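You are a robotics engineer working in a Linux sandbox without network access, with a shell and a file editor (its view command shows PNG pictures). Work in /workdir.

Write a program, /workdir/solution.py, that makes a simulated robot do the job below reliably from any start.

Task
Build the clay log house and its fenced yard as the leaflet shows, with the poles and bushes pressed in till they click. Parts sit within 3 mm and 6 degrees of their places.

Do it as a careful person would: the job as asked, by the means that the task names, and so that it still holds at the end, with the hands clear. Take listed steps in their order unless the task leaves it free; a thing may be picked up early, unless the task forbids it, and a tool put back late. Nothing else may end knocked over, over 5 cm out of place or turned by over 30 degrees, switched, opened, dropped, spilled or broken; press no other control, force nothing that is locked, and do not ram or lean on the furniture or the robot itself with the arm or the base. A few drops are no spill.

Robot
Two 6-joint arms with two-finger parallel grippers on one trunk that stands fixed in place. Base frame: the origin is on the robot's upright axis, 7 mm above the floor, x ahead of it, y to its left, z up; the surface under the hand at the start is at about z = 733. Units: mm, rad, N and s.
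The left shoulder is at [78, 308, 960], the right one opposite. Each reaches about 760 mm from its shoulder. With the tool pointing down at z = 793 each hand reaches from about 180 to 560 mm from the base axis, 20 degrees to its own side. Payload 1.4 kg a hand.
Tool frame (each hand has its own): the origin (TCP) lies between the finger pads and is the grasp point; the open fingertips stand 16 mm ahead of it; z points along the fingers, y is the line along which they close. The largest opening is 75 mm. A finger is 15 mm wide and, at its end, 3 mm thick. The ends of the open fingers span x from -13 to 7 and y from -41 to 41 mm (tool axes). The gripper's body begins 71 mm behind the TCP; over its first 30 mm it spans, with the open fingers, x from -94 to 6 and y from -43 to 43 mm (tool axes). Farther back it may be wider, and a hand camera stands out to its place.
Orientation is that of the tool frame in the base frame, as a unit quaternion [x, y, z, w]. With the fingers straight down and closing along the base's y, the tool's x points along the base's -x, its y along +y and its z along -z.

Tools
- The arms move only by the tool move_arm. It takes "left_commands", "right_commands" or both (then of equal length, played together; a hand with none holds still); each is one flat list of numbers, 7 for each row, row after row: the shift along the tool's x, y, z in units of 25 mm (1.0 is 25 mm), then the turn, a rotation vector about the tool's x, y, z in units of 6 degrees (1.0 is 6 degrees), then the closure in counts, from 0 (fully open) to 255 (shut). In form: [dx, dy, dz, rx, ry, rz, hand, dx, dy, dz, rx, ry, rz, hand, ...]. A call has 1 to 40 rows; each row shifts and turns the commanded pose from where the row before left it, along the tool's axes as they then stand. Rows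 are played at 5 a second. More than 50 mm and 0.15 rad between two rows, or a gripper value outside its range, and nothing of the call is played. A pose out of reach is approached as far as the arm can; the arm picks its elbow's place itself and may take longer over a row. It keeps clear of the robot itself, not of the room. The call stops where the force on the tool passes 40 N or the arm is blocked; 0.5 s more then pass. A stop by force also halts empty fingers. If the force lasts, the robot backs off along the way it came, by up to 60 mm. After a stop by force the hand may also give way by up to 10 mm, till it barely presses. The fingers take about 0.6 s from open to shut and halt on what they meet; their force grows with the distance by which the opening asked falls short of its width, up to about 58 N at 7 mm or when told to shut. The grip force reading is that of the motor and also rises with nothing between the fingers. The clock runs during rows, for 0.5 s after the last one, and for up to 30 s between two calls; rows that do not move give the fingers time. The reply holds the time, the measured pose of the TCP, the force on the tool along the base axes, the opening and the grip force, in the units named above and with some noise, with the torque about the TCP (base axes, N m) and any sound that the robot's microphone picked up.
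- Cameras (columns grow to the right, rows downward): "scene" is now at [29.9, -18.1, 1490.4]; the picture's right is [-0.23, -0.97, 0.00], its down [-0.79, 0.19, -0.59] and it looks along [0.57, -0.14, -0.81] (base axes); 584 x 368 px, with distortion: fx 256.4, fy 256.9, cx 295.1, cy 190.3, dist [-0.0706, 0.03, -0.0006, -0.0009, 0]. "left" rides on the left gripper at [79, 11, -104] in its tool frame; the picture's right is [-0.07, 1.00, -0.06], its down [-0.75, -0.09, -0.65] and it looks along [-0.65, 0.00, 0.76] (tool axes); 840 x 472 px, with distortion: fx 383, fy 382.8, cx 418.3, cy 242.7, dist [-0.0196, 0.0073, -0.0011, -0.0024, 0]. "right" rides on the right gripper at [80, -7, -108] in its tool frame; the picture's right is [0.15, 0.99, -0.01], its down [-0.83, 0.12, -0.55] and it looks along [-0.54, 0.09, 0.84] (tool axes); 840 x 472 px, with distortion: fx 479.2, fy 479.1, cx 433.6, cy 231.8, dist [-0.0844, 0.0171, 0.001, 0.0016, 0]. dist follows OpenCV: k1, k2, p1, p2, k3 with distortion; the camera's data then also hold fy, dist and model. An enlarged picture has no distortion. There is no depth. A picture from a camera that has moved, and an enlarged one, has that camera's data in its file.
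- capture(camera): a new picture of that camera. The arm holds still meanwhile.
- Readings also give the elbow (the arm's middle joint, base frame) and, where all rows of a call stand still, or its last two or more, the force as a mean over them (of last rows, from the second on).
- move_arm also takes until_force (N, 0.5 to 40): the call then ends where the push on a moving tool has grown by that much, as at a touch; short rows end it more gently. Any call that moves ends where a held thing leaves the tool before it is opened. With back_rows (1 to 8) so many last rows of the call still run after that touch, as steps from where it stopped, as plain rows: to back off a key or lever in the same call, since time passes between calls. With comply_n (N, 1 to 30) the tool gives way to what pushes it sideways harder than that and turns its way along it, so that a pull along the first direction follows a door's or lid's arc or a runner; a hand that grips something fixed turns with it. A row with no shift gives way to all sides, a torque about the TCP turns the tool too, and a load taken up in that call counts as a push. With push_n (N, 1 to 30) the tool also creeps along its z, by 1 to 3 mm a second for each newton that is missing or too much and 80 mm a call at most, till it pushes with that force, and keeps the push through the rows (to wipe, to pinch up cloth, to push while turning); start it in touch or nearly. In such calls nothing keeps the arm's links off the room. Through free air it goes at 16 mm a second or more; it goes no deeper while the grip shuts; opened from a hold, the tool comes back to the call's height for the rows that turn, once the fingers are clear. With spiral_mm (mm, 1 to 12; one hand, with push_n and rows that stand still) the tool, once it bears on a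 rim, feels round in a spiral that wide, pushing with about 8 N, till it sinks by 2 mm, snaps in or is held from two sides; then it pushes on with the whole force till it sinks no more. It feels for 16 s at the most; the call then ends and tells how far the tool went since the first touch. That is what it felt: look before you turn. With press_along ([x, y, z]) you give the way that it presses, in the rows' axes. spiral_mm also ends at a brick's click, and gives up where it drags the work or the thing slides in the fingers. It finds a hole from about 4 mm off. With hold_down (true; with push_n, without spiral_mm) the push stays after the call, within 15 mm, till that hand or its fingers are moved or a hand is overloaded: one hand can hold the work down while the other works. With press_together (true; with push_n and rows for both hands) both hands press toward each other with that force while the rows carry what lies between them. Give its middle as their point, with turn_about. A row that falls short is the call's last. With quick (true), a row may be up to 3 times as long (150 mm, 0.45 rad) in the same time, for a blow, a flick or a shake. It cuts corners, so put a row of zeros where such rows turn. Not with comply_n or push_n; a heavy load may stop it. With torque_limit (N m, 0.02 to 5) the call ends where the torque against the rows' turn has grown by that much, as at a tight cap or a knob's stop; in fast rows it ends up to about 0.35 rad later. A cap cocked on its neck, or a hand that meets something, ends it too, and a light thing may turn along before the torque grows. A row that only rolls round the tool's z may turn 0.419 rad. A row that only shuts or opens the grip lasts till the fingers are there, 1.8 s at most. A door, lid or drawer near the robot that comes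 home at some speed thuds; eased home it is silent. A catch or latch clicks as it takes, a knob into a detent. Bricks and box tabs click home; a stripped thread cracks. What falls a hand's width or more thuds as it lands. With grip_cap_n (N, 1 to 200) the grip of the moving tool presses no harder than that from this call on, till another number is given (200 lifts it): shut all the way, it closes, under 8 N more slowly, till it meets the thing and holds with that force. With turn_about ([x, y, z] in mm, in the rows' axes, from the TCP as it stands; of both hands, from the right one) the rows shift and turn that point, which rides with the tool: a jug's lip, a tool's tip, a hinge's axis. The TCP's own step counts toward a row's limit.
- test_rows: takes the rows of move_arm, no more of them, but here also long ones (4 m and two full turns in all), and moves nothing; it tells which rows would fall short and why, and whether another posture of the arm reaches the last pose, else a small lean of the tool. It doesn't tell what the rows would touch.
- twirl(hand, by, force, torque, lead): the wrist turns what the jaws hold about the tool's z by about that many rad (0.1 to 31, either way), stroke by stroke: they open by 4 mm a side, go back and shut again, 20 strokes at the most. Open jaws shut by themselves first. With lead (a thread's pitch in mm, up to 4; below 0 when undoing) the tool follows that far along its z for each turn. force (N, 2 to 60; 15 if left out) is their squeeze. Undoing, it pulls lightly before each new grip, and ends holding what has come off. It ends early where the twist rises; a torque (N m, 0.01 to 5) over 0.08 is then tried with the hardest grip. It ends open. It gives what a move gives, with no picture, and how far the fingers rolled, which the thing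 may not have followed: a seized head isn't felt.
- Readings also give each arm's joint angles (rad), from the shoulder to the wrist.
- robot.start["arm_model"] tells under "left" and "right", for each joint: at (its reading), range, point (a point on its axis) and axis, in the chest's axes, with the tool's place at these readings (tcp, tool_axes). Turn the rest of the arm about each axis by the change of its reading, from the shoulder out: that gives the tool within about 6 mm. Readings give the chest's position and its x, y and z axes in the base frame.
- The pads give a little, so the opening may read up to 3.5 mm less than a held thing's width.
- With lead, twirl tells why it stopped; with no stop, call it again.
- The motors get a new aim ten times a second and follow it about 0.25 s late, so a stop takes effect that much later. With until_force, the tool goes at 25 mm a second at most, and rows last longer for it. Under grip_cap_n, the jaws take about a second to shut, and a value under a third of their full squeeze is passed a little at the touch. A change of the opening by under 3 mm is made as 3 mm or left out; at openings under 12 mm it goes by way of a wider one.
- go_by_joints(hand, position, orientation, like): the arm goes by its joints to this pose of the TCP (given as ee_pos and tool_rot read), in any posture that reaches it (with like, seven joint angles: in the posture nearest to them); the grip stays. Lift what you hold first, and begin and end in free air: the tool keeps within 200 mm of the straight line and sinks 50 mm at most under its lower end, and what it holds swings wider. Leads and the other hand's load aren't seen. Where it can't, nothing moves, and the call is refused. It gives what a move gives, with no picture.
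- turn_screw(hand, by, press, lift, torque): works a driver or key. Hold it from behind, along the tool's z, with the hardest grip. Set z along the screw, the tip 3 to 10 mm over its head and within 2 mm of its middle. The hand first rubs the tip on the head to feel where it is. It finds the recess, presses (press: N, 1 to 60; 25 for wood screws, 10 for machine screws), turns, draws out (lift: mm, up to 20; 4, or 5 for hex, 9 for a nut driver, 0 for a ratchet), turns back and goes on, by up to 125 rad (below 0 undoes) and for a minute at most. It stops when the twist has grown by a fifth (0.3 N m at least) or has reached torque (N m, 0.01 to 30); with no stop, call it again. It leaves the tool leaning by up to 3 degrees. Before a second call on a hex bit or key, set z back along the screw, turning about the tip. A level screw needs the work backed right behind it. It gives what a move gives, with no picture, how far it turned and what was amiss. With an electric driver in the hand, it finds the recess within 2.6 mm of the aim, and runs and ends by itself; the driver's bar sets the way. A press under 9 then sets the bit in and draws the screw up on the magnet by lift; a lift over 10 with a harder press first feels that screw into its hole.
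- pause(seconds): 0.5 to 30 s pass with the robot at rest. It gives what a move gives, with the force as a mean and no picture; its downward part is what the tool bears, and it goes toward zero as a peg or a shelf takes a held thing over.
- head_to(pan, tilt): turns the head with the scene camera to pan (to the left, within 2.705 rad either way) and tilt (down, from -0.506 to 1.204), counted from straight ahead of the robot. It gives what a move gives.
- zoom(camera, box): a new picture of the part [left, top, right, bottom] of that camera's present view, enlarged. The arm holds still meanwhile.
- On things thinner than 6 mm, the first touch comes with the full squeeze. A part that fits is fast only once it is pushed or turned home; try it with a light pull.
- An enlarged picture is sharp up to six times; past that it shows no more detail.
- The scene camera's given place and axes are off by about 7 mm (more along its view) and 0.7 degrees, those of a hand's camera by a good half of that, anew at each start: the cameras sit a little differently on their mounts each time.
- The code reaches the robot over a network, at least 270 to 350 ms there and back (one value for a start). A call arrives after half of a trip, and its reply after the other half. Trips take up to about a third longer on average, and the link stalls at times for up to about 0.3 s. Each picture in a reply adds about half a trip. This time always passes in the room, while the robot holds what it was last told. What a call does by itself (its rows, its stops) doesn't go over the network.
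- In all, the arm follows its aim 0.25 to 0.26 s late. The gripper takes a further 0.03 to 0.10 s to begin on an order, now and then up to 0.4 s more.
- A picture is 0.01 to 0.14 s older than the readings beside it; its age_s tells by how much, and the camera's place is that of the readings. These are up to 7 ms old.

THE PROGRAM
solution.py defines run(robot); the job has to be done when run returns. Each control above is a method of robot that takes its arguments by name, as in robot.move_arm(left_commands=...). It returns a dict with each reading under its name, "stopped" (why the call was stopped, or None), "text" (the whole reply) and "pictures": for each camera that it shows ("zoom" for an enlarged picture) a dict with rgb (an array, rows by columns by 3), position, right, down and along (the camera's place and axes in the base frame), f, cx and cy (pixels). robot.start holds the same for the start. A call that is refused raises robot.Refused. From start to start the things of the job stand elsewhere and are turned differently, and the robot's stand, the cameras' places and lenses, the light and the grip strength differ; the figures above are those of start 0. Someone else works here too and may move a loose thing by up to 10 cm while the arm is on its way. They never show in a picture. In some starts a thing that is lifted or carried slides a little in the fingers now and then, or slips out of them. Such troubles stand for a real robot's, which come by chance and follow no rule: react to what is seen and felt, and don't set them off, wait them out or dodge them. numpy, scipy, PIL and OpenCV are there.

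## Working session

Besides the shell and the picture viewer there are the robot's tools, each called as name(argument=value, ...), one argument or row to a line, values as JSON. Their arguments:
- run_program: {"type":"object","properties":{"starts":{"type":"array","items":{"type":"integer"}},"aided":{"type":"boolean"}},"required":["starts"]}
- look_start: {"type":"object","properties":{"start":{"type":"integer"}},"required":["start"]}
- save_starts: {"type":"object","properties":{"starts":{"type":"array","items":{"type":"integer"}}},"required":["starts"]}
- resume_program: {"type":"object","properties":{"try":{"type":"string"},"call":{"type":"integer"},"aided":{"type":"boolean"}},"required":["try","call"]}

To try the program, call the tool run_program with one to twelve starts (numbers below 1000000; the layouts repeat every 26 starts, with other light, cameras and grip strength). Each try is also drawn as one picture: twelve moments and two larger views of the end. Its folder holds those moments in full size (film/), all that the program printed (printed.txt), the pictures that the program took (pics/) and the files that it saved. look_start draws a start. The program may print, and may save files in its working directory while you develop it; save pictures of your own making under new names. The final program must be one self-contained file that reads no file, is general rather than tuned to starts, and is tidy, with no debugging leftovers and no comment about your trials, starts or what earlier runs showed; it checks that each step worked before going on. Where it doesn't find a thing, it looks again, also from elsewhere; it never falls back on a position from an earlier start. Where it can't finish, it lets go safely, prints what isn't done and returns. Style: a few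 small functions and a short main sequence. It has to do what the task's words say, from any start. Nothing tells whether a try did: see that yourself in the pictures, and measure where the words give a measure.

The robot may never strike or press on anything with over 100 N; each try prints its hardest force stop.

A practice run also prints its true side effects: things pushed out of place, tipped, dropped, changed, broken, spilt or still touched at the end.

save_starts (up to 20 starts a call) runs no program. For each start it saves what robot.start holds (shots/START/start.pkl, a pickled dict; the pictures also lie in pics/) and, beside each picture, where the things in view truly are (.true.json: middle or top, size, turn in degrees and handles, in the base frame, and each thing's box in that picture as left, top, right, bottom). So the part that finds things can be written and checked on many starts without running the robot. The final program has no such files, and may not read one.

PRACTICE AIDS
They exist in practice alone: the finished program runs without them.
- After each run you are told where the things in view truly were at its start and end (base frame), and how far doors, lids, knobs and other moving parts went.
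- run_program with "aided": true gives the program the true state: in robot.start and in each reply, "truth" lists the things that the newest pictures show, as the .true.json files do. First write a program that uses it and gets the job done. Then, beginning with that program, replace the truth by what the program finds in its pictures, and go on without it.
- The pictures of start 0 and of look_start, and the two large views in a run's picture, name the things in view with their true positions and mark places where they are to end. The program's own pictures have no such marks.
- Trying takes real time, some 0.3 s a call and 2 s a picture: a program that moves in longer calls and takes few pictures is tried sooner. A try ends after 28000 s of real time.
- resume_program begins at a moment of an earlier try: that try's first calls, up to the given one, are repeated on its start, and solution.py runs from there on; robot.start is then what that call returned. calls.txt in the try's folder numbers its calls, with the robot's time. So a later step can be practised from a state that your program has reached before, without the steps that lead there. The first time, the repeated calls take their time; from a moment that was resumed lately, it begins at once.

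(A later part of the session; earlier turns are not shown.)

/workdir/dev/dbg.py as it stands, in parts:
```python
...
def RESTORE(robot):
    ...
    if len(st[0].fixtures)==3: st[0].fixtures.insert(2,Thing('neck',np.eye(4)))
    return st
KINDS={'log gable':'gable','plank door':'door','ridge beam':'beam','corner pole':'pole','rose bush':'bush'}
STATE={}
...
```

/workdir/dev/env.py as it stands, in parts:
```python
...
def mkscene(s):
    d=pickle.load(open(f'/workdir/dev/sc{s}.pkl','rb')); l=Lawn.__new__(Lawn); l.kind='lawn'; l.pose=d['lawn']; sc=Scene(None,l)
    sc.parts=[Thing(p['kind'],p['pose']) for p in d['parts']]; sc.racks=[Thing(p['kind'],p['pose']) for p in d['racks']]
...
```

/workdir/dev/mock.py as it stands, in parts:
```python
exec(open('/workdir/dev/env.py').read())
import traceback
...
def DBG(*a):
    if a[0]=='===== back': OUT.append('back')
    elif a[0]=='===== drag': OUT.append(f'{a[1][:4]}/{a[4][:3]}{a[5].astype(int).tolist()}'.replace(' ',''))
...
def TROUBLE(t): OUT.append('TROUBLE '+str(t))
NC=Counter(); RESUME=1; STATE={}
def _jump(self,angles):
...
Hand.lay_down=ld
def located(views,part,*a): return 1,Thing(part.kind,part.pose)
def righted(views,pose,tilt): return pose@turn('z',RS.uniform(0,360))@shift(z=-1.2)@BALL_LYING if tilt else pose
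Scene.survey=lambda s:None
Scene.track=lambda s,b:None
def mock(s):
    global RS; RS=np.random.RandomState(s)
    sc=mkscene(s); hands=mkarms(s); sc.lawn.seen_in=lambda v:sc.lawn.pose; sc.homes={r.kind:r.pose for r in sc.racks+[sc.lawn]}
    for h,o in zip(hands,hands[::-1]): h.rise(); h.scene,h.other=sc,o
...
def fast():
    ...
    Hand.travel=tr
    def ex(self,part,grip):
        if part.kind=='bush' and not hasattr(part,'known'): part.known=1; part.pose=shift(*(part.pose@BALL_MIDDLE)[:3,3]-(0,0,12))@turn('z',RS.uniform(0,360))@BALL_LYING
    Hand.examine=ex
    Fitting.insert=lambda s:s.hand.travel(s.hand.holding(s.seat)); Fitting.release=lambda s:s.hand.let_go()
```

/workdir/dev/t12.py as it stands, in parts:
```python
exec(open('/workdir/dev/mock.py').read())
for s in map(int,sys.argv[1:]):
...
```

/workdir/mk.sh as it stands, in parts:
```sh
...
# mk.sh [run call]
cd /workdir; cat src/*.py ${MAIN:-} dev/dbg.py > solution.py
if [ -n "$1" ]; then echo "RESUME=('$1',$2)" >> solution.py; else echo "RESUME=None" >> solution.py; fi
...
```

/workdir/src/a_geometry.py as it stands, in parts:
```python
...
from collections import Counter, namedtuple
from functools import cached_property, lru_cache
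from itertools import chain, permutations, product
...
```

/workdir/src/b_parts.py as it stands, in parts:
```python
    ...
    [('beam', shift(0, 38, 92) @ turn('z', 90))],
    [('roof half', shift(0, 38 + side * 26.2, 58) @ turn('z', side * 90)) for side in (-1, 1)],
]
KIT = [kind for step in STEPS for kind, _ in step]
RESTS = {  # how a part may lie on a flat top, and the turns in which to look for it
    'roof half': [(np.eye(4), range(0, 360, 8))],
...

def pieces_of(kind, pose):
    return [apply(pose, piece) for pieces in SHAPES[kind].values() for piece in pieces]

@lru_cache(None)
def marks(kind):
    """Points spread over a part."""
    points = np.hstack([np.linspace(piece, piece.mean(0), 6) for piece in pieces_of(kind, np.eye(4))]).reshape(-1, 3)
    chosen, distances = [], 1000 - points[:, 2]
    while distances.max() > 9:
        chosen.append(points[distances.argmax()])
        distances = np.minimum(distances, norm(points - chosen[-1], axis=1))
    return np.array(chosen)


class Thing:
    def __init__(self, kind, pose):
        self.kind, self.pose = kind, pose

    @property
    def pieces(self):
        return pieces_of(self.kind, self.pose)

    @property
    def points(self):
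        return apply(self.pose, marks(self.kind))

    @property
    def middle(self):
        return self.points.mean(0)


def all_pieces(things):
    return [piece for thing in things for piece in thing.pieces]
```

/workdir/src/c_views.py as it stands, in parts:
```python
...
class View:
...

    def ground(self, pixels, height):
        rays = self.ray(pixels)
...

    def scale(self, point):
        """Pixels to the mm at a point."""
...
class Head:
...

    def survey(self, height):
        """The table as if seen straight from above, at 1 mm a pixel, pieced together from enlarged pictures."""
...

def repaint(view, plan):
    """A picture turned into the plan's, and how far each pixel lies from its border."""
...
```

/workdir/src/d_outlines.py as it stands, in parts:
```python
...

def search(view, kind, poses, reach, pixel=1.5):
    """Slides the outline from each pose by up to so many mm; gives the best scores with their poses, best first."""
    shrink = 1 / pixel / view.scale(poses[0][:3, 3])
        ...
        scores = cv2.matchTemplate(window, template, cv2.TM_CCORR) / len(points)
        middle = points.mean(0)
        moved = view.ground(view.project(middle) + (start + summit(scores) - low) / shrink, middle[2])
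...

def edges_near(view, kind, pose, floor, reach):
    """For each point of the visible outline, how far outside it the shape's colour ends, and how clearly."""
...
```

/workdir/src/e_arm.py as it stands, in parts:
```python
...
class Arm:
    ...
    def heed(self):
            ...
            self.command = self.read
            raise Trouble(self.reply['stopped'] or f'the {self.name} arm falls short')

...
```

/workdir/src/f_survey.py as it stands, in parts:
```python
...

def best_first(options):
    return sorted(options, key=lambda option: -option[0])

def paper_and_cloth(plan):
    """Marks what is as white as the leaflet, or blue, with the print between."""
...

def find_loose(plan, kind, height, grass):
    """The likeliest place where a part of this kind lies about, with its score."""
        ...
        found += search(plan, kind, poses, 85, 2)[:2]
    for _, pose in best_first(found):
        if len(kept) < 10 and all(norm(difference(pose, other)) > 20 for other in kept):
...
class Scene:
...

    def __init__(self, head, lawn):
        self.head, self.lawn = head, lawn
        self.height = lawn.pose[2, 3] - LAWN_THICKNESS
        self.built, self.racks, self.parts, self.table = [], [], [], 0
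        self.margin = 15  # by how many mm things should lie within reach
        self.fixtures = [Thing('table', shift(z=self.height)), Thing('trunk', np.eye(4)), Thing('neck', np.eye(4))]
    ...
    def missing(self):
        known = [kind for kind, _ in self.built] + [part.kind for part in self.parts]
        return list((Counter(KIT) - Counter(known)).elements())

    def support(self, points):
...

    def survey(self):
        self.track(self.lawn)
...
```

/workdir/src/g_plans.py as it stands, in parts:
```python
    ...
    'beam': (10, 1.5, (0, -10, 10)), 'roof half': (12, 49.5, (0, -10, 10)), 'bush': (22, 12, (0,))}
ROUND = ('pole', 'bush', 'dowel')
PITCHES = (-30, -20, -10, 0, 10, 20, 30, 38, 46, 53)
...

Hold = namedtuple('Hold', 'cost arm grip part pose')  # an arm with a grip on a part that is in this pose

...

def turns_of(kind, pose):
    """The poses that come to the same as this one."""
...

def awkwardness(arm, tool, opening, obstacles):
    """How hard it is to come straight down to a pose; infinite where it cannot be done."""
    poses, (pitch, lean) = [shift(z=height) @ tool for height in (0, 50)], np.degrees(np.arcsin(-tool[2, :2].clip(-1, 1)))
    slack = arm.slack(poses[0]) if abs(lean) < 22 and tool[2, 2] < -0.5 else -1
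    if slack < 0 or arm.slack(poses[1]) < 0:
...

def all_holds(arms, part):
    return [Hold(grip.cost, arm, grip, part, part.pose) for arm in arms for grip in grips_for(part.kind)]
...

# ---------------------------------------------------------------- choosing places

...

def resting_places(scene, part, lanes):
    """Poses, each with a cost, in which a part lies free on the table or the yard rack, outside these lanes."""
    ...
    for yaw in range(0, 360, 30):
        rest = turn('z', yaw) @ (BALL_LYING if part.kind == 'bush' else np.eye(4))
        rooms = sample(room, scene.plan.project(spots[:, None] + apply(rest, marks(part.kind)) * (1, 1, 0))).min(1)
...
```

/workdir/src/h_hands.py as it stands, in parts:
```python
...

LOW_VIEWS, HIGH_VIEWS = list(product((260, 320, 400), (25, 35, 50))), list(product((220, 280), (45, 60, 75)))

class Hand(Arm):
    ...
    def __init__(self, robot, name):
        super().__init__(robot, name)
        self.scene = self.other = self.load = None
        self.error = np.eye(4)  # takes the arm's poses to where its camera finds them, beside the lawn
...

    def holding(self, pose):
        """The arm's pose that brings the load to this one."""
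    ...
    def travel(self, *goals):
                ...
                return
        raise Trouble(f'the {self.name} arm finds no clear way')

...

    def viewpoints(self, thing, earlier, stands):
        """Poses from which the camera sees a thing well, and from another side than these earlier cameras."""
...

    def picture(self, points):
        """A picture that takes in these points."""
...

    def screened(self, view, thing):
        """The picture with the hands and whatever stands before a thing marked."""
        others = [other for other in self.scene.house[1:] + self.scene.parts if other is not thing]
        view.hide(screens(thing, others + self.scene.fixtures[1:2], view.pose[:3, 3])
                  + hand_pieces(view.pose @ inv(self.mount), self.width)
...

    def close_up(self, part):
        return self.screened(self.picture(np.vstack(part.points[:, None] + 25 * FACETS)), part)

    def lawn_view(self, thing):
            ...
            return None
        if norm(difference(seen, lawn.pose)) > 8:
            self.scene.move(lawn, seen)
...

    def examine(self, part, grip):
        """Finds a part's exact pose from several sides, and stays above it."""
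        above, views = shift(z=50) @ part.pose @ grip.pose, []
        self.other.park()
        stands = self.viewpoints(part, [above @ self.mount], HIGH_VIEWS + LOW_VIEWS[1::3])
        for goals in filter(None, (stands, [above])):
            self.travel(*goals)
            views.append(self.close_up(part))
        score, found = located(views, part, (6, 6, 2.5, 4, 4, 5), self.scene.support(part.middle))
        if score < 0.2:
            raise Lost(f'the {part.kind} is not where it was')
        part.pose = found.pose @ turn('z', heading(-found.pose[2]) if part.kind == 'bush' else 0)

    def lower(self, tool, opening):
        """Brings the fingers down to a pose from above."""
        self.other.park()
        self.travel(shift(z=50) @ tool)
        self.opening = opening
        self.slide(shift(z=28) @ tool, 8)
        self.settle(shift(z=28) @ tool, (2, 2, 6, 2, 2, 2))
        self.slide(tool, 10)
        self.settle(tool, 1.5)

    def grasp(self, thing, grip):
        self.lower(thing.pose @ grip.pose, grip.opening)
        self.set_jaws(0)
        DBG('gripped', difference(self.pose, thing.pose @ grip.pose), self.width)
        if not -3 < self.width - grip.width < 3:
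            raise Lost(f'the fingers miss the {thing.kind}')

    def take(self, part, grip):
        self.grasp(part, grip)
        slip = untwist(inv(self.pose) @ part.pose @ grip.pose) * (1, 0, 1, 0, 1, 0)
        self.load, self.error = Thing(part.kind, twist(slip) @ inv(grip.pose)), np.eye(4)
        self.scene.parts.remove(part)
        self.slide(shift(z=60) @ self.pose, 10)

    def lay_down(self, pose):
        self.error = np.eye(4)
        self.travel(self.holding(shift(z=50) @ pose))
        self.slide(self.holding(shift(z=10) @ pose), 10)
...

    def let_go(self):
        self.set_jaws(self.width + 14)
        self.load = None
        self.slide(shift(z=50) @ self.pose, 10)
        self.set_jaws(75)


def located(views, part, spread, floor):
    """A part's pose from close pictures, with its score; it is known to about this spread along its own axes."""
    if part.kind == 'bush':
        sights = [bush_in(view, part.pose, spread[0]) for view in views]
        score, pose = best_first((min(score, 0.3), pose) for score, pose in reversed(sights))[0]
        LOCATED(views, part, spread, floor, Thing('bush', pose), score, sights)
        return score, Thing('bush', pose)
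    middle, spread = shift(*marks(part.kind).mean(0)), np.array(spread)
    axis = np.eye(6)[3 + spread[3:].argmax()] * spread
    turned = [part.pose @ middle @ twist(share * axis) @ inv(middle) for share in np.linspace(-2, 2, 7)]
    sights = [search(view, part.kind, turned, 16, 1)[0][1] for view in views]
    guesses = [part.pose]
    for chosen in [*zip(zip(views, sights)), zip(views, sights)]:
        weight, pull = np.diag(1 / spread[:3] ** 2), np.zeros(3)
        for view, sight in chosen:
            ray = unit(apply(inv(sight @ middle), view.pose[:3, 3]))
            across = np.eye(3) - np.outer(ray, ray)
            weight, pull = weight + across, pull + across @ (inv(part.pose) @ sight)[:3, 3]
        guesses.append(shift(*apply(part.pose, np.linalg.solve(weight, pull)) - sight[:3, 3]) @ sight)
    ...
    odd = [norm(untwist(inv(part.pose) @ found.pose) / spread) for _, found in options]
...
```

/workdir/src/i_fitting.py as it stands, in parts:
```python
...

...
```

View /workdir/v/a.png

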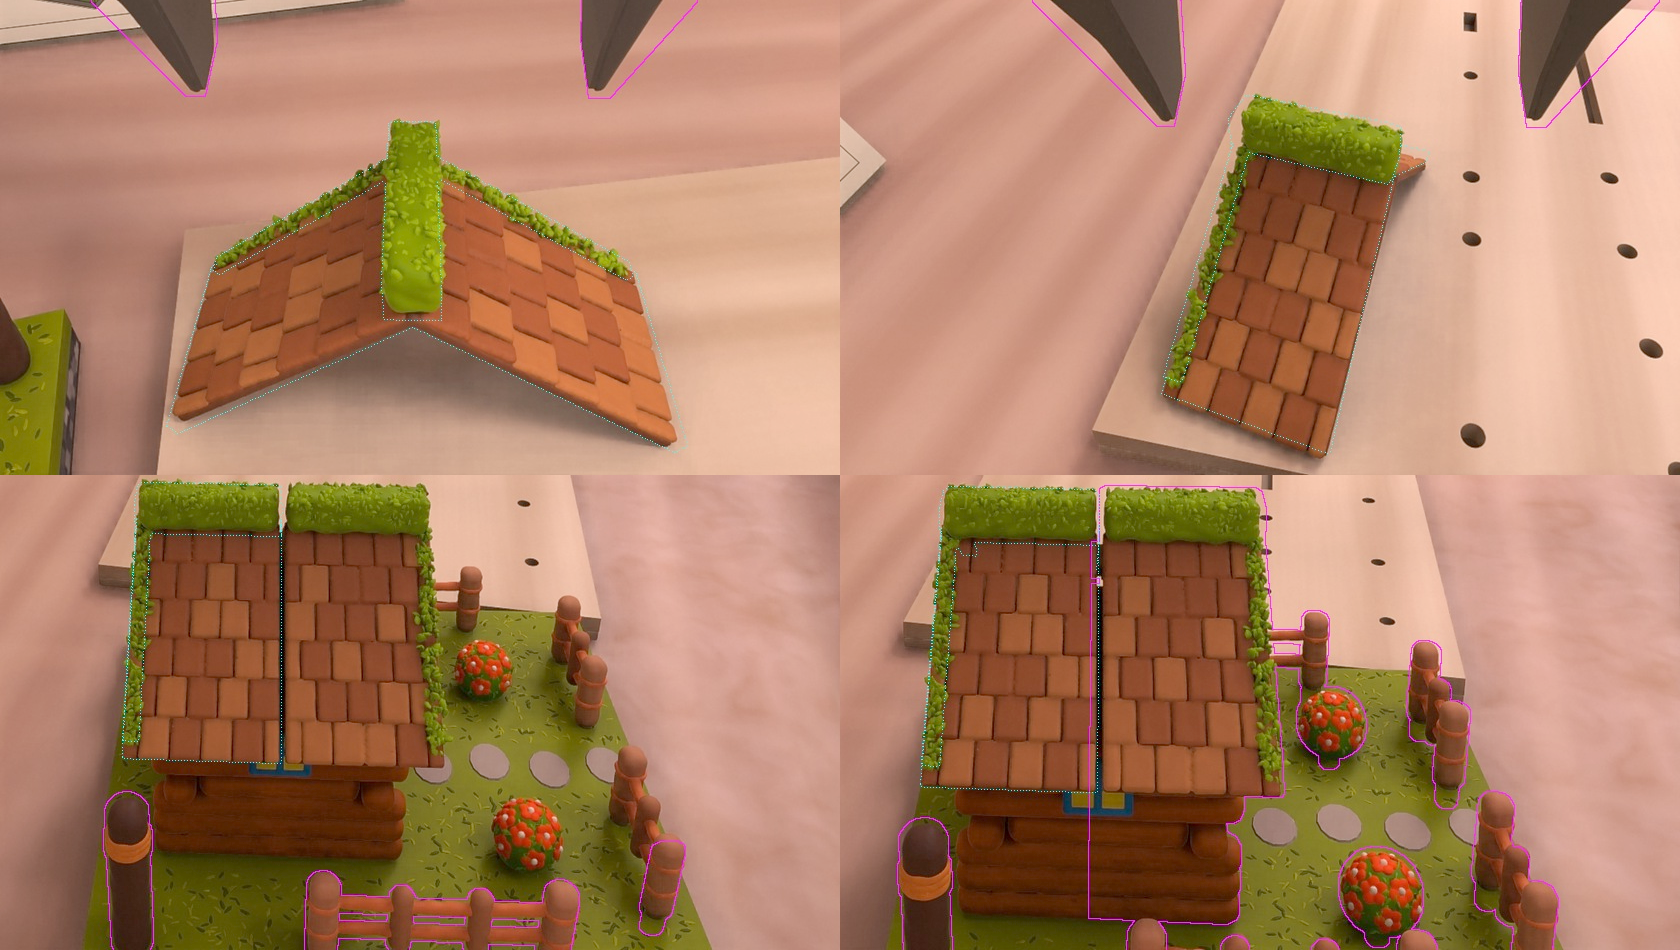

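```bash
cd /workdir && cp -r src /tmp/src_bak2 && cat > /tmp/e.py <<'E'
exec(open('/workdir/tools/ed.py').read())
# ---- parts
sub('src/b_parts.py',"side * 26.2, 58)","side * 26, 57)")
cut('src/b_parts.py',"RESTS = {","def pieces_of","""STANDING = {  # what stays up on a flat top, with the turns in which to look for it
    'roof half': range(0, 360, 8), **dict.fromkeys(WALLS, range(0, 180, 4)), 'beam': range(0, 180, 3), 'bush': [0]}
FALLEN = {  # the pitches and rolls in which a part comes to rest on a flat top
    **dict.fromkeys(KIT, ((0, 90),)), 'roof half': ((0, 0), (-90, 0), (90, 0), (0, -137), (0, 137)),
    'pole': ((90, 0),), 'beam': ((0, 0),), 'bush': ((51, 0),)}


""")
sub('src/b_parts.py',"class Thing:",'''def grounded(kind, pose):
    """The pose, shifted so that the part touches the ground with its middle over the origin."""
    return shift(*-apply(pose, marks(kind).mean(0))[:2], -np.vstack(pieces_of(kind, pose))[:, 2].min()) @ pose


def attitudes(kind, tilts, step):
    """Poses of a part on the ground at these pitches and rolls, turned all round."""
    rests = [grounded(kind, turn('y', pitch) @ turn('x', roll)) for pitch, roll in tilts]
    return [turn('z', yaw) @ rest for rest in rests for yaw in range(0, 360, 45 if kind == 'bush' else step)]


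class Thing:''')
# ---- views
cut('src/c_views.py',"    def survey(self, height):","def repaint",'''    def plan(self, height):
        whole = self.overview()
        whole.pose = self.correction @ whole.pose
        return plan_of(whole, lambda point: self.look(point, 4), height)


def plan_of(whole, look, height):
    """The table as if a camera looked straight down on it, at 1 mm a pixel, pieced together from enlarged pictures."""
    x, y, z = whole.pose[:3, 3]
    lens = np.array([[z - height, 0, 800 - y], [0, z - height, 880 - x], [0, 0, 1]])
    plan = View(None, lens, shift(x, y, z) @ turn('z', 90) @ DOWN)
    wide, _ = repaint(whole, plan)
    plan.rgb, best = wide.copy(), 0
    for point in product((270, 500, 720), (-520, -160, 200, 560), [height]):
        if sample(wide, plan.project([point])).any():
            tile, margin = repaint(look(point), plan)
            tile = np.dstack([matched(tile[..., k], wide[..., k], margin > 8) for k in range(3)])
            plan.rgb[margin > best] = tile[margin > best]
            best = np.maximum(best, margin)
    return plan


''')
# ---- outlines
sub('src/d_outlines.py','''def search(view, kind, poses, reach, pixel=1.5):
    """Slides the outline from each pose by up to so many mm; gives the best scores with their poses, best first."""''','''def sweep(view, kind, poses, reach, pixel):
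    """Slides the outline from each pose by up to so many mm; gives for each the best score, with its pose."""''')
cut('src/d_outlines.py',"        middle = points.mean(0)","def edges_near",'''        sight = points.mean(0) - view.pose[:3, 3]
        ray = view.ray(view.project(points.mean(0)) + (start + summit(scores) - low) / shrink)
        found.append((scores.max(), shift(*ray * (sight[2] / ray[2] if ray[2] < -0.3 else norm(sight)) - sight) @ pose))
    return found


def best_first(options):
    return sorted(options, key=lambda option: -option[0])


def search(view, kind, poses, reach, pixel=1.5):
    return best_first(sweep(view, kind, poses, reach, pixel))


''')
cut('src/c_views.py',"    def ground(","    def scale",'''    def ground(self, point, height):
        """Where the line of sight through a point comes to a height."""
        sight = point - self.pose[:3, 3]
        return point + sight * (height - point[2]) / sight[2]

''')
# ---- survey
cut('src/f_survey.py',"def best_first","def paper_and_cloth","")
cut('src/f_survey.py',"def find_loose","    for _, pose in best_first(found)",'''def find_loose(plan, kind, rests, height, grass):
    """The likeliest place where a part of this kind lies about in one of these poses, with its score."""
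    found, kept = [], []
    for x, y in product(range(250, 740, 160), range(-560, 700, 160)):
        found += search(plan, kind, [shift(x, y, height + 6) @ rest for rest in rests], 85, 2)[:2]
''')
sub('src/f_survey.py',"""    def __init__(self, head, lawn):
        self.head, self.lawn = head, lawn
""","""    def __init__(self, head, hands, lawn):
        self.head, self.hands, self.lawn = head, hands, lawn
""")
sub('src/f_survey.py',"        self.margin = 15 ","        self.latest, self.phantoms = None, []  # the part last dealt with; finds that a closer look has disproved\n        self.margin = 15 ")
sub('src/f_survey.py',"[part.kind for part in self.parts]\n","[part.kind for part in self.parts]\n        known += [hand.load.kind for hand in self.hands if hand.load]\n")
cut('src/f_survey.py',"    def survey(self):",None,'''    def survey(self, kept=()):
        """Finds the boards anew, and the parts except these."""
        self.track(self.lawn)
        self.racks, self.parts = [], list(kept)
        self.read(self.head.plan(self.height))
        SURVEYED(self)

    def read(self, plan):
        self.fixtures[3:] = self.fixtures[3:] or [find_room_wall(plan, self.height)]
        for kind in SEATS:
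            plan.hide(all_pieces(self.house + self.racks))
            self.racks.append(find_rack(plan, kind, self.height))
        plan.hide(all_pieces(self.house + self.racks))
        self.plan, self.paper = plan, paper_and_cloth(plan)
        self.table = self.table | table_top(plan)
        self.gather(plan, ['roof half'], self.paper, False)
        self.parts += find_seated(plan, self.racks, self.missing, self.grass(plan))
        self.gather(plan, STANDING, self.paper, False)
        self.gather(plan, FALLEN, self.paper, True)

    def grass(self, plan):
        colours = plan.colours[(plan.mask(self.lawn.pieces) > plan.mask(all_pieces(self.house[1:]))) & plan.rgb.any(2)]
        return np.median(colours, 0) if len(colours) else None

    def gather(self, plan, kinds, ignored, fallen):
        """Looks for the missing parts of these kinds anywhere in a plan, standing or fallen over."""
        for kind in kinds:
            rests = attitudes(kind, FALLEN[kind], 6) if fallen else [turn('z', yaw) for yaw in STANDING[kind]]
            while True:
                plan.hide(all_pieces(self.house[fallen:] + self.parts + self.phantoms + self.fixtures[1:2]))
                plan.cover |= ignored
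                if kind not in self.missing:
                    break
                score, part = find_loose(plan, kind, rests, self.height, self.grass(plan))
                DBG(' loose', kind, fallen, score, part.middle)
                if score < 0.17:
                    break
                if kind == 'bush':
                    part.pose = shift(*(part.pose @ BALL_MIDDLE)[:3, 3] - (0, 0, 12)) @ BALL_LYING
                points = np.vstack(part.pieces)
                part.pose[:3, 3] = plan.ground(part.pose[:3, 3], part.pose[2, 3] + (self.support(points) - points[:, 2]).max())
                self.parts.append(part)

''')
# ---- plans
cut('src/g_plans.py',"ROUND = (","Hold = namedtuple",'''ALONG, UPWARD = turn('z', 90), turn('x', 90)
PINCHES = {  # more places for the fingers, to lift a part that has fallen over and to pass it on; they close along y
    'lower side wall': [(spot @ UPWARD, 36) for spot in pair(17, 0, 18)],
    'window wall': [(spot @ UPWARD, 27) for spot in pair(17, 0, 13.5)],
    **dict.fromkeys(('plain end wall', 'doorway wall'), [(spot @ UPWARD, 36) for spot in pair(24, 0, 18)]),
    'gable': [(shift(z=31) @ UPWARD, 62), *((spot, 11) for spot in pair(28, 0, 18))],
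    'door': [(shift(z=-2) @ ALONG, 20), (shift(z=19) @ ALONG, 20), (shift(z=9) @ UPWARD, 34)],
    'short fence': [(shift(z=12) @ ALONG, 47), *((spot @ UPWARD, 39) for spot in pair(19, 0, 11.5))],
    'long fence': [(spot @ UPWARD, width) for x, z, width in ((36, 11.5, 39), (12, 15.5, 24)) for spot in pair(x, 0, z)],
    'pole': [(shift(z=z), 12) for z in (9, 26)],
    'beam': [(spot, 10) for spot in pair(28, 0, 5)],
    'roof half': [(spot, width) for side in (-1, 1) for middle in [shift(0, side * 36, 21) @ turn('x', -side * 37)]
                  for spot, width in ((middle @ ALONG, 50), (middle @ UPWARD, 5))],
    'bush': []}
ROUND = ('pole', 'bush', 'dowel')
PITCHES = (-30, -20, -10, 0, 10, 20, 30, 38, 46, 53)


class Grip:
    """The tool's pose in a part's frame, the width that it holds, and how much less sure it is than the best."""

    def __init__(self, pose, width, cost, spare=16):
        self.pose, self.width, self.opening, self.cost = pose, width, min(width + spare, 75), cost


def fingers_at(spot, yaw, pitch, beyond=0):
    """The tool's pose when it comes from above at this yaw and pitch, with the fingertips so far beyond a spot."""
    return spot @ turn('z', yaw) @ turn('y', -pitch) @ DOWN @ shift(z=beyond - 16)


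def backed(tool, distance):
    """The pose from which the fingers come to this one: from above if they slide in that way, or else from behind."""
    return shift(z=distance) @ tool if abs(tool[2, 1]) < 0.2 and tool[2, 2] < -0.5 else tool @ shift(z=-distance)


''')
cut('src/g_plans.py',"@lru_cache(None)\ndef grips_for","def turns_of",'''@lru_cache(None)
def grips_for(kind):
    width, height, offsets = GRIPS[kind]
    if kind == 'bush':
        return [Grip(fingers_at(inv(BALL_LYING) @ shift(z=height), yaw, pitch, 4.5), width, 0)
                for yaw in range(0, 360, 15) for pitch in PITCHES]
    grips = [Grip(fingers_at(turn('z', yaw) @ shift(offset, 0, height + abs(pitch) / 12), 0, pitch), width, rank)
             for yaw in range(0, 360, 30 if kind in ROUND else 180) for pitch in PITCHES
             for rank, offset in enumerate(offsets)]
    if kind == 'roof half':
        grips += [Grip(fingers_at(shift(0, y, 42 - 0.75 * abs(y)), yaw, pitch), 50, 8 + abs(y) / 10)
                  for y, yaw, pitch in product((-30, 0, 30), (-90, 90), PITCHES)]
    return grips


@lru_cache(None)
def pinches_for(kind):
    grips = [Grip(fingers_at(spot, yaw, pitch, 4.5 - 2.5 * abs(np.sin(np.radians(2 * pitch)))), width, 9 - spare / 2, spare)
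             for (spot, width), yaw, pitch, spare in product(PINCHES[kind], (0, 180), range(-180, 180, 15), (16, 8))]
    return [grip for grip in grips if gap_between(np.insert(marks(kind), 3, 2.5, 1), finger_balls(grip)).min() > 0]


@lru_cache(None)
def finger_balls(grip):
    """The room that a hand takes up on its way to a grip."""
    balls = hand_balls(round(grip.opening))
    return np.vstack([np.c_[apply(grip.pose @ shift(z=-back), balls[:, :3]), balls[:, 3]] for back in (0, 40)])


def any_grips(kind):
    return grips_for(kind) + pinches_for(kind)


''')
sub('src/g_plans.py',"""    poses, (pitch, lean) = [shift(z=height) @ tool for height in (0, 50)], np.degrees(np.arcsin(-tool[2, :2].clip(-1, 1)))
    slack = arm.slack(poses[0]) if abs(lean) < 22 and""","""    poses, (pitch, lean) = [tool, backed(tool, 50)], np.degrees(np.arcsin(-tool[2, :2].clip(-1, 1)))
    slack = arm.slack(poses[0]) if abs(lean) < leaning and""")
sub('src/g_plans.py',"def awkwardness(arm, tool, opening, obstacles):","def awkwardness(arm, tool, opening, obstacles, leaning=22):")
sub('src/g_plans.py',"to come straight down to a pose; infinite","to come down to a pose; infinite")
cut('src/g_plans.py',"def all_holds","# ---------------------------------------------------------------- choosing places",'''def all_holds(arms, part, grips=grips_for):
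    return [Hold(grip.cost, arm, grip, part, part.pose) for arm in arms for grip in grips(part.kind)]


def carried(holds, poses, obstacles, leaning=22):
    """Those of the holds that also work with the part in one of these poses, the easiest first."""
    found = []
    for hold in holds:
        costs = [awkwardness(hold.arm, pose @ hold.grip.pose, hold.grip.opening, obstacles, leaning) for pose in poses]
        found.append(hold._replace(cost=hold.cost + min(costs), pose=poses[np.argmin(costs)]))
    return cheapest_first(found)


def takings(arms, things, part, grips=grips_for):
    """The holds by which a part can be lifted from where it is."""
    obstacles = Obstacles(things, part)
    if obstacles.gaps(np.vstack([part.points + (0, 0, height) for height in (16, 30, 45)])).min() < -3:
        return []
    return carried(all_holds(arms, part, grips), [part.pose], obstacles, 22 if part.kind in ROUND else 50)


def moves(arms, things, parts, targets):
    """The ways to take one of the parts to one of the targets, the easiest first."""
    return cheapest_first(chain(*(carried(takings(arms, things, part), targets, Obstacles(things, part))
                                  for part in parts)))


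MEETINGS = [shift(x, y, 970) @ turn('z', yaw) for x, y, yaw in product((340, 430), (-130, 0, 130), range(0, 360, 15))]


@lru_cache(None)
def meeting_slacks(arm, grip):
    return np.array([min(arm.slack(tool), arm.slack(backed(tool, 50))) for tool in MEETINGS @ grip.pose])


def passings(holds, onward, obstacles):
    """Ways to pass a part from one of the holds to an onward one, the easiest first; that one has the meeting's pose."""
    for hold, other in sorted(product(holds, onward), key=lambda two: two[0].cost + two[1].cost):
        slacks = hold.arm is not other.arm and np.minimum(*(meeting_slacks(arm, grip) for _, arm, grip, *_ in (hold, other)))
        if np.max(slacks) > 15 and gap_between(*(finger_balls(one.grip) * (1, 1, 1, 1.2) for one in (hold, other))).min() > 5:
            pose = MEETINGS[slacks.argmax()]
            balls = [arm_balls(arm, arm.inverse(pose @ grip.pose), grip.opening) for _, arm, grip, *_ in (hold, other)]
            if gap_between(*(some[some[:, 3] > 20] for some in balls)).min() > 20 and obstacles.clearance(np.vstack(balls)) > 10:
                yield hold, other._replace(pose=pose)


def way_across(arms, holds, onward, obstacles):
    """The first passing from hand to hand on a way from one of the holds to an onward one, or None."""
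    for passing in passings(holds, onward, obstacles):
        return passing
    between = all_holds(arms, holds[0].part, any_grips) if holds else []
    between = [hold for hold in between if any(passings([hold], onward, obstacles))]
    return next(passings(holds, between, obstacles), None)


''')
sub('src/g_plans.py',"def resting_places(scene, part, lanes):","def resting_places(scene, part, lanes, attitude=np.eye(4)):")
sub('src/g_plans.py',"(BALL_LYING if part.kind == 'bush' else np.eye(4))","(BALL_LYING if part.kind == 'bush' else attitude)")
sub('src/j_boards.py',"Grip(spot, yaw, pitch, -16, 0)","Grip(fingers_at(spot, yaw, pitch), 0, 0, 0)")
# ---- arm, hands
sub('src/e_arm.py',"            raise Trouble(self.reply['stopped'] or f'the {self.name} arm falls short')","            raise Trouble(self.reply['stopped']) if self.reply['stopped'] else Stuck(f'the {self.name} arm falls short')")
sub('src/h_hands.py',"raise Trouble(f'the {self.name} arm finds no clear way')","raise Stuck(f'the {self.name} arm finds no clear way')")
sub('src/a_geometry.py',"from functools","from contextlib import suppress\nfrom functools")
sub('src/h_hands.py',"LOW_VIEWS, HIGH_VIEWS = list(product((260, 320, 400), (25, 35, 50))), list(product((220, 280), (45, 60, 75)))",
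 "LOW_VIEWS = [*product((260, 320, 400), (25, 35, 50))]  # the camera's distance and dip\nHIGH_VIEWS = [*product((220, 280), (45, 60, 75)), (340, 35), (420, 35)]")
sub('src/h_hands.py',"self.scene = self.other = self.load = None","self.scene = self.other = self.load = self.grip = None")
sub('src/h_hands.py',"    def holding(self, pose):",'''    @property
    def hold(self):
        slid = norm(untwist(self.load.pose @ self.grip.pose)) > 7
        return Hold(0, self, Grip(inv(self.load.pose), self.grip.width, 0) if slid else self.grip, self.held, None)

    def holding(self, pose):''')
sub('src/h_hands.py',"    def viewpoints(",'''    def give_way(self):
        if not self.load:
            self.park()

    def viewpoints(''')
sub('src/h_hands.py',"    def picture(self",'''    def face(self, thing, earlier, stands):
        """Goes to a good viewpoint, or as near to one as it can."""
        with suppress(Stuck):
            self.travel(*self.viewpoints(thing, earlier, stands))

    def picture(self''')
sub('src/h_hands.py',"    def close_up(self, part):\n        return self.screened(self.picture(np.vstack(part.points[:, None] + 25 * FACETS)), part)",
"    def close_up(self, part, margin=25):\n        return self.screened(self.picture(np.vstack(part.points[:, None] + margin * FACETS)), part)")
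sub('src/h_hands.py',"lawn.pose)) > 8:","lawn.pose)) > 12:")
cut('src/h_hands.py',"    def examine(","    def lay_down",'''    def examine(self, part, grip):
        """Finds a part's exact pose from two sides, and stays before it."""
        before, self.scene.latest = backed(part.pose @ grip.pose, 50), part
        self.other.give_way()
        self.face(part, [before @ self.mount], HIGH_VIEWS)
        views = [self.close_up(part)]
        self.travel(before)
        views.append(self.close_up(part))
        spread = np.sqrt(np.square([(6, 6, 2.5), (4, 4, 5)]) @ part.pose[:3, :3] ** 2).ravel()
        score, found = located(views, part, spread, self.scene.support(part.middle) * (part.pose[2, 2] > 0.9))
        if score < 0.2:
            raise Lost(f'the {part.kind} is not where it was')
        part.pose = levelled(found)

    def seek(self, part):
        """Looks for a part that may have come to lie in any way, under or near its last place; tells if it is found."""
        drop, obstacles = part.middle[2] - self.scene.support(part.middle), Obstacles(self.scene.things, part)
        fallen, views = Thing(part.kind, shift(z=min(20 - drop, 0)) @ part.pose), []
        self.other.give_way()
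        for _ in range(3):
            self.face(fallen, [view.pose for view in views], HIGH_VIEWS[3:])
            views.append(self.close_up(fallen, 80))
            options = [(0, None)]
            for view in views:
                view.hide(all_pieces(thing for thing in self.scene.house[1:] + self.scene.parts if thing is not part))
            straight = [shift(z=-depth) @ part.pose for depth in np.arange(0, drop + 1, 20)]
            for pose in straight + tumbled(views[-2:], fallen) if views[1:] else []:
                guess = Thing(part.kind, pose)
                score, found = located([self.screened(view, guess, part) for view in views[-2:]], guess, (5, 5, 5, 8, 8, 8), 0)
                options += [(score, found)] * int((obstacles.gaps(found.points + (0, 0, 3)) < -1).mean() < 0.3)
            score, found = best_first(options)[0]
            if views[1:]: SOUGHT(self, views[-2:], part, fallen, score, found)
            if score > 0.28:
                part.pose = levelled(found)
                return True
        return False

    def lower(self, tool, opening):
        """Brings the fingers to a pose."""
        self.other.give_way()
        self.travel(backed(tool, 50))
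        self.opening = opening
        self.slide(backed(tool, 28), 8)
        self.settle(backed(tool, 28), (2, 2, 2 - 4 * min(tool[2, 2], 0), 2, 2, 2))
        self.slide(tool, 10)
        self.settle(tool, 1.5)

    def grasp(self, thing, grip):
        self.lower(thing.pose @ grip.pose, grip.opening)
        self.set_jaws(0)
        DBG('gripped', difference(self.pose, thing.pose @ grip.pose), self.width)
        if not -3 < self.width - grip.width < 3:
            raise Lost(f'the fingers miss the {thing.kind}')

    def take(self, part, grip, giver=None):
        self.grasp(part, grip)
        slip = untwist(inv(self.pose) @ part.pose @ grip.pose) * (1, 0, 1, 0, 1, 0)
        self.load, self.grip, self.error = Thing(part.kind, twist(slip) @ inv(grip.pose)), grip, np.eye(4)
        self.scene.parts.remove(part)
        if giver:
            giver.let_go()
            giver.park()
        else:
            self.slide(shift(z=60) @ self.pose, 10)

''')
cut('src/h_hands.py',"    def let_go(","def located",'''    def let_go(self):
        self.load = None
        self.set_jaws(self.width + 14)
        self.slide(backed(self.pose, 50), 10)
        self.set_jaws(75)


def levelled(part):
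    """A part's pose; a round one that lies on its side is turned about its axis till its y is level."""
    return part.pose @ turn('z', heading(-part.pose[2]) if part.kind in ROUND and part.pose[2, 2] < 0.95 else 0)


def crossing(sights, pose, middle, spread):
    """Where the middle of a part is, near a pose, by its poses in several views."""
    weight, pull = np.diag(1 / np.square(spread)), np.zeros(3)
    for view, sight in sights:
        ray = unit(apply(sight, middle) - view.pose[:3, 3]) @ pose[:3, :3]
        across = np.eye(3) - np.outer(ray, ray)
        weight, pull = weight + across, pull + across @ (apply(inv(pose) @ sight, middle) - middle)
    return shift(*apply(pose, middle + np.linalg.solve(weight, pull)) - apply(sight, middle)) @ sight


def tumbled(views, part):
    """Likely poses of a part that lies in any way, some way off."""
    kind, middle, options, kept = part.kind, marks(part.kind).mean(0), [], []
    rolls = [0] if kind in (*ROUND, 'beam') else range(0, 360 if kind == 'roof half' else 181, 18)
    rests = attitudes(kind, FALLEN[kind], 5) + attitudes(kind, product(range(-90, 91, 18), rolls), 10)
    poses = [shift(*part.middle - apply(rest, middle)) @ rest for rest in rests]
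    for found in zip(*(sweep(view, kind, poses, 90, 2.5) for view in views)):
        scores, sights = zip(*found)
        pose = crossing(zip(views, sights), sights[0], middle, (40, 40, 40))
        misses = [norm(view.project(apply(pose, middle)) - view.project(apply(sight, middle))) / view.scale(part.middle)
                  for view, sight in zip(views, sights)]
        options.append((np.mean(scores) / (1 + (max(misses) / 8) ** 2), pose))
    for _, pose in best_first(options):
        if len(kept) < 12 and all(norm(difference(pose, other)) > 25 for other in kept):
            kept.append(pose)
    return kept


''')
cut('src/h_hands.py',"    guesses = [part.pose]\n","    options = [rated","""    guesses = [part.pose] + [crossing(chosen, part.pose, middle[:3, 3], spread[:3])
                             for chosen in [*zip(zip(views, sights)), zip(views, sights)]]
""")
sub('src/h_hands.py',"def screened(self, view, thing):","def screened(self, view, thing, left_out=None):")
sub('src/h_hands.py',"self.scene.parts if other is not thing]\n        view.hide(screens","self.scene.parts if other not in (thing, left_out)]\n        view.hide(screens")
# ---- fitting
sub('src/i_fitting.py',"watcher.travel(*watcher.viewpoints(thing(), [hand.pose @ hand.mount, *self.stands[-2:]], LOW_VIEWS))","watcher.face(thing(), [hand.pose @ hand.mount, *self.stands[-2:]], LOW_VIEWS)")
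sub('src/i_fitting.py',"CLICKING = ('pole', 'bush')","CLICKING, SLIDING = ('pole', 'bush'), ('beam', 'roof half')")
sub('src/i_fitting.py',"            if norm(miss[:2]) < 4 and self.enter() and self.press():","            in_line = self.kind not in SLIDING or abs(miss[:3] @ goal[:3, 0]) < 0.6 + attempt / 10\n            if in_line and norm(miss[:2]) < 4 and self.enter() and self.press():")
sub('src/i_fitting.py',"(0.45 * max(0, attempt - 2) ** 0.5, 0, 0))) @ goal","(0.45 * max(0, attempt - 2) ** 0.5, 0, 0))) @ goal\n            spot = goal if self.kind in SLIDING else spot")
cut('src/i_fitting.py',"    def release(",None,'''    def release(self):
        """Lets go, and looks whether the part has stayed in its place, unless it has clicked in."""
        scene = self.hand.scene
        part = scene.latest = Thing(self.kind, self.seat)
        scene.parts.append(part)
        self.hand.let_go()
        for anew in (False, True):
            if self.kind not in CLICKING:
                part.pose = self.sight(lambda: part, (2, 2, 2, 2, 2, 2), anew)
            off = part.middle - Thing(self.kind, self.seat).middle
            if norm(off) < 2.3 and norm(difference(part.pose, self.seat)[3:]) < 5:
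                return scene.parts.remove(part)
        raise Trouble(f'the {self.kind} has not stayed in its place')

''')
# ---- boards
sub('src/j_boards.py',"        clear_lanes(scene, hands, shifts)\n        drag(scene, hands, *shifts[0])","        free = [hand for hand in hands if not hand.load]\n        clear_lanes(scene, free, shifts)\n        drag(scene, free, *shifts[0])")
open('/workdir/src/k_main.py','w').write('''
# ---------------------------------------------------------------- the job

def next_move(scene, hands, kind, seats):
    """A way to bring a part to its seat; or else to lay it down more handily, to take away what hinders, or to pass it on."""
    parts = [part for part in scene.parts if part.kind == kind]
    if not parts:
        raise Lost(f'no {kind} is in sight')
    for hold in moves(hands, scene.things, parts, seats):
        return hold
    for part in parts:
        obstacles, holds = Obstacles(scene.things, part), takings(hands, scene.things, part)
        onward = carried(all_holds(hands, part), seats, obstacles)
        if kind in (*SLIDING, 'bush') and holds and onward:
            if hold := way_to_rest(holds, resting_places(scene, part, []), obstacles, onward):
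                return hold
    for part, other in product(parts, scene.parts):
        if other is not part and other.kind in (*SLIDING, 'bush') and norm(other.middle - part.middle) < 130:
            freed = moves(hands, [thing for thing in scene.things if thing is not other], [part], seats)
            if hold := freed and way_aside(scene, hands, other, [footprint([part], margin=60)]):
                return hold
    for part in parts:
        obstacles, scene.latest = Obstacles(scene.things, part), part
        onward = carried(all_holds(hands, part), seats, obstacles)
        if passing := way_across(hands, takings(hands, scene.things, part, any_grips), onward, obstacles):
            return passing[0]._replace(pose=None)
    raise Stuck(f'no {kind} can be brought to its place')


def fitting_hold(scene, hands, seats):
    """Passes what is held from hand to hand till it can be set into its seat, and gives that hold."""
    for _ in range(4):
        giver, obstacles = next(hand for hand in hands if hand.load), Obstacles(scene.things)
        for hold in carried([giver.hold], seats, obstacles) if giver.grip in grips_for(giver.load.kind) else []:
            return hold
        passing = way_across(hands, [giver.hold], carried(all_holds(hands, giver.held), seats, obstacles), obstacles)
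        if not passing:
            break
        _, taker, grip, _, pose = passing[1]
        DBG('===== pass', giver.name, untwist(pose))
        giver.error = np.eye(4)
        taker.park()
        giver.travel(giver.holding(pose))
        scene.parts.append(giver.held)
        try:
            taker.examine(scene.parts[-1], grip)
            taker.take(scene.latest, grip, giver)
        except Trouble:
            scene.parts = [part for part in scene.parts if part is not scene.latest]
            raise
    raise Stuck('the part cannot be passed on')


def place_part(scene, hands, kind, place):
    for _ in range(5):
        seats = turns_of(kind, scene.lawn.pose @ place)
        hold = None if any(hand.load for hand in hands) else fetch(lambda: next_move(scene, hands, kind, seats))
        if hold is None or hold.pose is None:
            hold = fitting_hold(scene, hands, seats)
        DBG('fetched', hold.part.kind, hold.arm.name, hold.cost)
        if any(hold.pose is seat for seat in seats):
            fitting = Fitting(hold.arm, hold.pose)
            fitting.insert()
            fitting.release()
            scene.built.append((kind, place))
            return
        hold.arm.lay_down(hold.pose)
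    raise Stuck(f'the {kind} does not come to lie handily')


def put_away(scene, hand):
    """Lays down what a hand holds: upright, or else as it hangs when the fingers point down."""
    for attitude in (np.eye(4), DOWN @ hand.load.pose):
        places = resting_places(scene, hand.held, [], grounded(hand.load.kind, attitude))
        if hold := way_to_rest([hand.hold], places, Obstacles(scene.things)):
            return hand.lay_down(hold.pose)
    raise Stuck(f'there is no room for the {hand.load.kind}')


def withdraw(scene, hands, wanted=None):
    """Takes the hands out of the way; they keep only a part of the wanted kind."""
    for hand in sorted(hands, key=lambda hand: (bool(hand.load), hand.opening < 75)):
        if hand.load:
            hand.note(hand.robot.pause(seconds=1))
            if hand.width < hand.grip.width - 4:
                scene.latest, hand.load = hand.held, None
                scene.parts.append(scene.latest)
        if hand.load:
            hand.slide(shift(z=60) @ hand.pose, 10)
            if hand.load.kind != wanted:
                put_away(scene, hand)
        elif hand.opening < 75:
            hand.let_go()
        hand.give_way()


def look_again(scene, hands):
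    """Looks for the part last dealt with, then over the whole table, and from the hands too for what is still missing."""
    kept = [part for part in scene.parts if part is scene.latest]
    if kept and not nearer(hands, scene.latest).seek(scene.latest):
        scene.phantoms.append(kept.pop())
    for hand in hands:
        hand.park()
    scene.survey(kept)
    for hand in hands:
        if scene.missing and not hand.load:
            hand.travel(hand.gazing((430, -170 * hand.side, scene.height), 430, 25 * hand.side, 68))
            plan = plan_of(hand.look(scene.lawn.middle, 1000), lambda point: hand.look(point, 150), scene.height)
            unseen = cv2.dilate(1 - plan.rgb.any(2).astype(np.uint8), np.ones((15, 15)))
            scene.gather(plan, FALLEN, unseen | scene.paper, True)
            hand.park()


def persist(scene, hands, action, *details):
    """Tries a step several times; after a trouble it withdraws the hands and looks at the table anew."""
    for attempt in range(TRIES):
        try:
            if attempt:
                withdraw(scene, hands, *details[:1])
                look_again(scene, hands)
                if action is place_part:
                    bring_near(scene, hands)
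            action(scene, hands, *details)
            scene.margin, scene.phantoms = 15, []
            return
        except Trouble as trouble:
            print(f'{trouble}; looking again')
            TROUBLE(trouble)
            CKPT(scene, hands)
            scene.margin = min(scene.margin + 10 * isinstance(trouble, Stuck), 45)
    raise Trouble('giving up')


def set_up(robot):
    hands = [Hand(robot, 'left'), Hand(robot, 'right')]
    for hand in hands:
        hand.rise()
    head = Head(robot)
    lawn = Lawn(head)
    calibrate(hands, head, lawn)
    scene = Scene(head, hands, lawn)
    for hand, other in zip(hands, hands[::-1]):
        hand.scene, hand.other = scene, other
    scene.survey()
    scene.homes = {board.kind: board.pose for board in (lawn, *scene.racks)}
    return scene, hands


def run(robot):
    scene, hands = RESTORE(robot) if RESUME else set_up(robot)
    STATE['scene'] = scene
    CKPT(scene, hands)
    if not scene.built:
        persist(scene, hands, bring_near)
    for kind, place in list(chain(*STEPS))[len(scene.built):]:
        CKPT(scene, hands)
        DBG('=====', kind)
        persist(scene, hands, place_part, kind, place)
    CKPT(scene, hands)
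    persist(scene, hands, put_racks_back)
''')
open('/workdir/dev/dbg.py','a').write('''TRIES=4
def SOUGHT(hand,views,part,fallen,score,found):
    sc=hand.scene; f=found or fallen
    DBG('sought',[hand.screened(v,f,part) for v in views],f,score,untwist(f.pose),TRUE(f))
    pickle.dump(dict(part=part.pose,fallen=fallen.pose,things=[t.__dict__ if t is not sc.lawn else dict(kind='lawn',pose=t.pose) for t in sc.things if t is not part]),open(f'k{NPIC[0]:03d}.pkl','wb'))
_LOC=LOCATED
def LOCATED(*a):
    if not any(f.name=='seek' for f in traceback.extract_stack()): _LOC(*a)
''')
sub('dev/dbg.py',"    return st\n","    st[0].hands=st[1]; st[0].__dict__.setdefault('latest',None); st[0].__dict__.setdefault('phantoms',[])\n    return st\n")
sub('dev/env.py',"sc=Scene(None,l)","sc=Scene(None,[],l)")
sub('dev/mock.py',"RESUME=1;","RESUME=1; TRIES=3;")
sub('dev/mock.py',"Scene.survey=lambda s:None","Scene.survey=lambda s,*a:None\ndef look_again(*a): pass")
sub('dev/mock.py',"def located(views,part,*a): return 1,Thing(part.kind,part.pose)\ndef righted(views,pose,tilt): return pose@turn('z',RS.uniform(0,360))@shift(z=-1.2)@BALL_LYING if tilt else pose",
"def located(views,part,*a):\n    if part.kind=='bush' and len(views)>1 and not hasattr(part,'known'): part.known=1; return 1,Thing('bush',shift(*(part.pose@BALL_MIDDLE)[:3,3]-(0,0,12))@turn('z',RS.uniform(0,360))@BALL_LYING)\n    return 1,Thing(part.kind,part.pose)")
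sub('dev/mock.py',"    def ex(self,part,grip):\n","    def ex(self,part,grip):\n        self.scene.latest=part\n")
sub('dev/mock.py',"    if a[0]=='===== back'","    if a[0]=='===== pass': OUT.append('pass:'+a[1])\n    if a[0]=='===== back'")
sub('dev/mock.py',"hands=mkarms(s);","hands=sc.hands=mkarms(s);")
E
python3 /tmp/e.py && ./mk.sh && python3 -V && time bash tools/all.sh f
```

```text
Python 3.13.15
0 lay:doorw[315,390] yard/lon[-50,60] lawn/dow[-131,102] lay:roof[300,240] lay:roof[480,195] back back lawn/sho[39,-30] back back 20 9s 
1 lawn/dow[-167,-58] lay:roof[405,-525] lay:bush[516,-60] yard/sho[-80,0] lay:bush[255,-306] lay:bush[409,-202] back back 20 16s 
2 lay:roof[330,-480] lay:beam[285,-300] yard/sho[0,-20] lay:bush[338,-195] lawn/dow[-205,-17] wall/low[-110,0] lay:roof[510,-45] lay:roof[495,-255] back back 20 12s 
3 lay:roof[465,-495] lay:bush[255,-218] lay:bush[255,-293] yard/lon[-120,-109] lawn/dow[-171,-149] back back lawn/pol[37,32] back lawn/pol[37,32] back back lawn/sho[37,32] back back 20 11s 
4 lay:beam[270,255] lay:bush[336,-420] lay:bush[411,-420] wall/gab[-140,-80] lawn/dow[-107,-83] lawn/dow[-59,-46] lay:roof[435,225] lay:roof[495,495] back back lawn/sho[39,30] back lawn/pol[39,30] back back lawn/pol[39,30] back back 20 14s 
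5 lawn/dow[-154,40] lay:lower[270,420] wall/pla[-60,20] lay:roof[390,-540] lay:bush[321,-405] lay:bush[330,-216] lay:roof[525,-270] back back 20 18s 
6 lay:roof[450,-495] lay:roof[285,-390] lay:bush[276,-195] lay:bush[277,169] yard/sho[-70,-30] lawn/dow[-165,-90] wall/low[-60,-20] lay:bush[270,-186] lay:bush[261,165] back back back 20 16s 
7 wall/low[-110,20] lawn/dow[-149,68] lay:roof[540,-135] yard/lon[-20,0] lay:bush[349,-382] lay:bush[255,-171] back back back 20 14s 
8 lawn/dow[-85,-3] lawn/dow[-85,-3] wall/low[-180,0] lay:roof[315,-510] back back back 20 7s 
9 lawn/dow[-100,15] lawn/dow[-52,7] lay:lower[510,60] wall/pla[-130,0] lay:bush[270,-248] lay:bush[430,-277] back back back 20 18s 
10 lay:roof[300,225] lawn/dow[-172,34] lay:roof[420,-540] lay:bush[246,-375] lay:bush[255,-308] wall/gab[-80,0] lay:bush[270,-443] back back 20 18s 
11 lay:roof[480,-420] lay:bush[240,-231] lay:bush[259,292] yard/sho[-100,-120] lay:roof[495,-450] yard/doo[0,-60] lawn/dow[-126,-243] back back lawn/sho[23,44] back lawn/pol[23,44] back back lawn/pol[23,44] back lawn/pol[23,44] back back 20 13s 
12 lawn/dow[-204,-76] wall/pla[-70,0] lay:roof[420,-480] lay:roof[540,-195] back back 20 9s 
13 lawn/dow[-90,49] lawn/dow[-90,49] lawn/dow[-20,11] wall/doo[-140,60] back back 20 9s 
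14 lawn/dow[-66,14] lawn/dow[-66,14] lay:beam[270,-330] lay:bush[411,-555] wall/low[-120,0] lay:roof[495,330] back back 20 9s 
15 lawn/dow[-68,-31] lay:bush[321,-270] yard/sho[-50,0] back back 20 7s 
16 lawn/dow[-67,-10] lawn/dow[-67,-10] lay:bush[247,-169] lay:bush[246,-240] wall/gab[-100,0] lay:bush[255,-231] lay:roof[510,405] back back 20 26s 
17 lawn/dow[-75,1] lawn/dow[-75,1] lay:bush[246,-165] wall/pla[-70,0] lay:roof[345,390] lay:bush[262,-244] back back 20 22s 
18 lawn/dow[-191,-56] lay:doorw[315,510] wall/low[-90,0] lay:bush[300,-263] lay:roof[525,-225] back back 20 10s 
19 lawn/dow[-70,-20] lay:roof[525,-510] lay:beam[345,-330] lay:bush[306,-225] yard/pol[-80,0] back back 20 8s 
real	2m14.792s
user	4m22.342s
sys	0m0.951s
```

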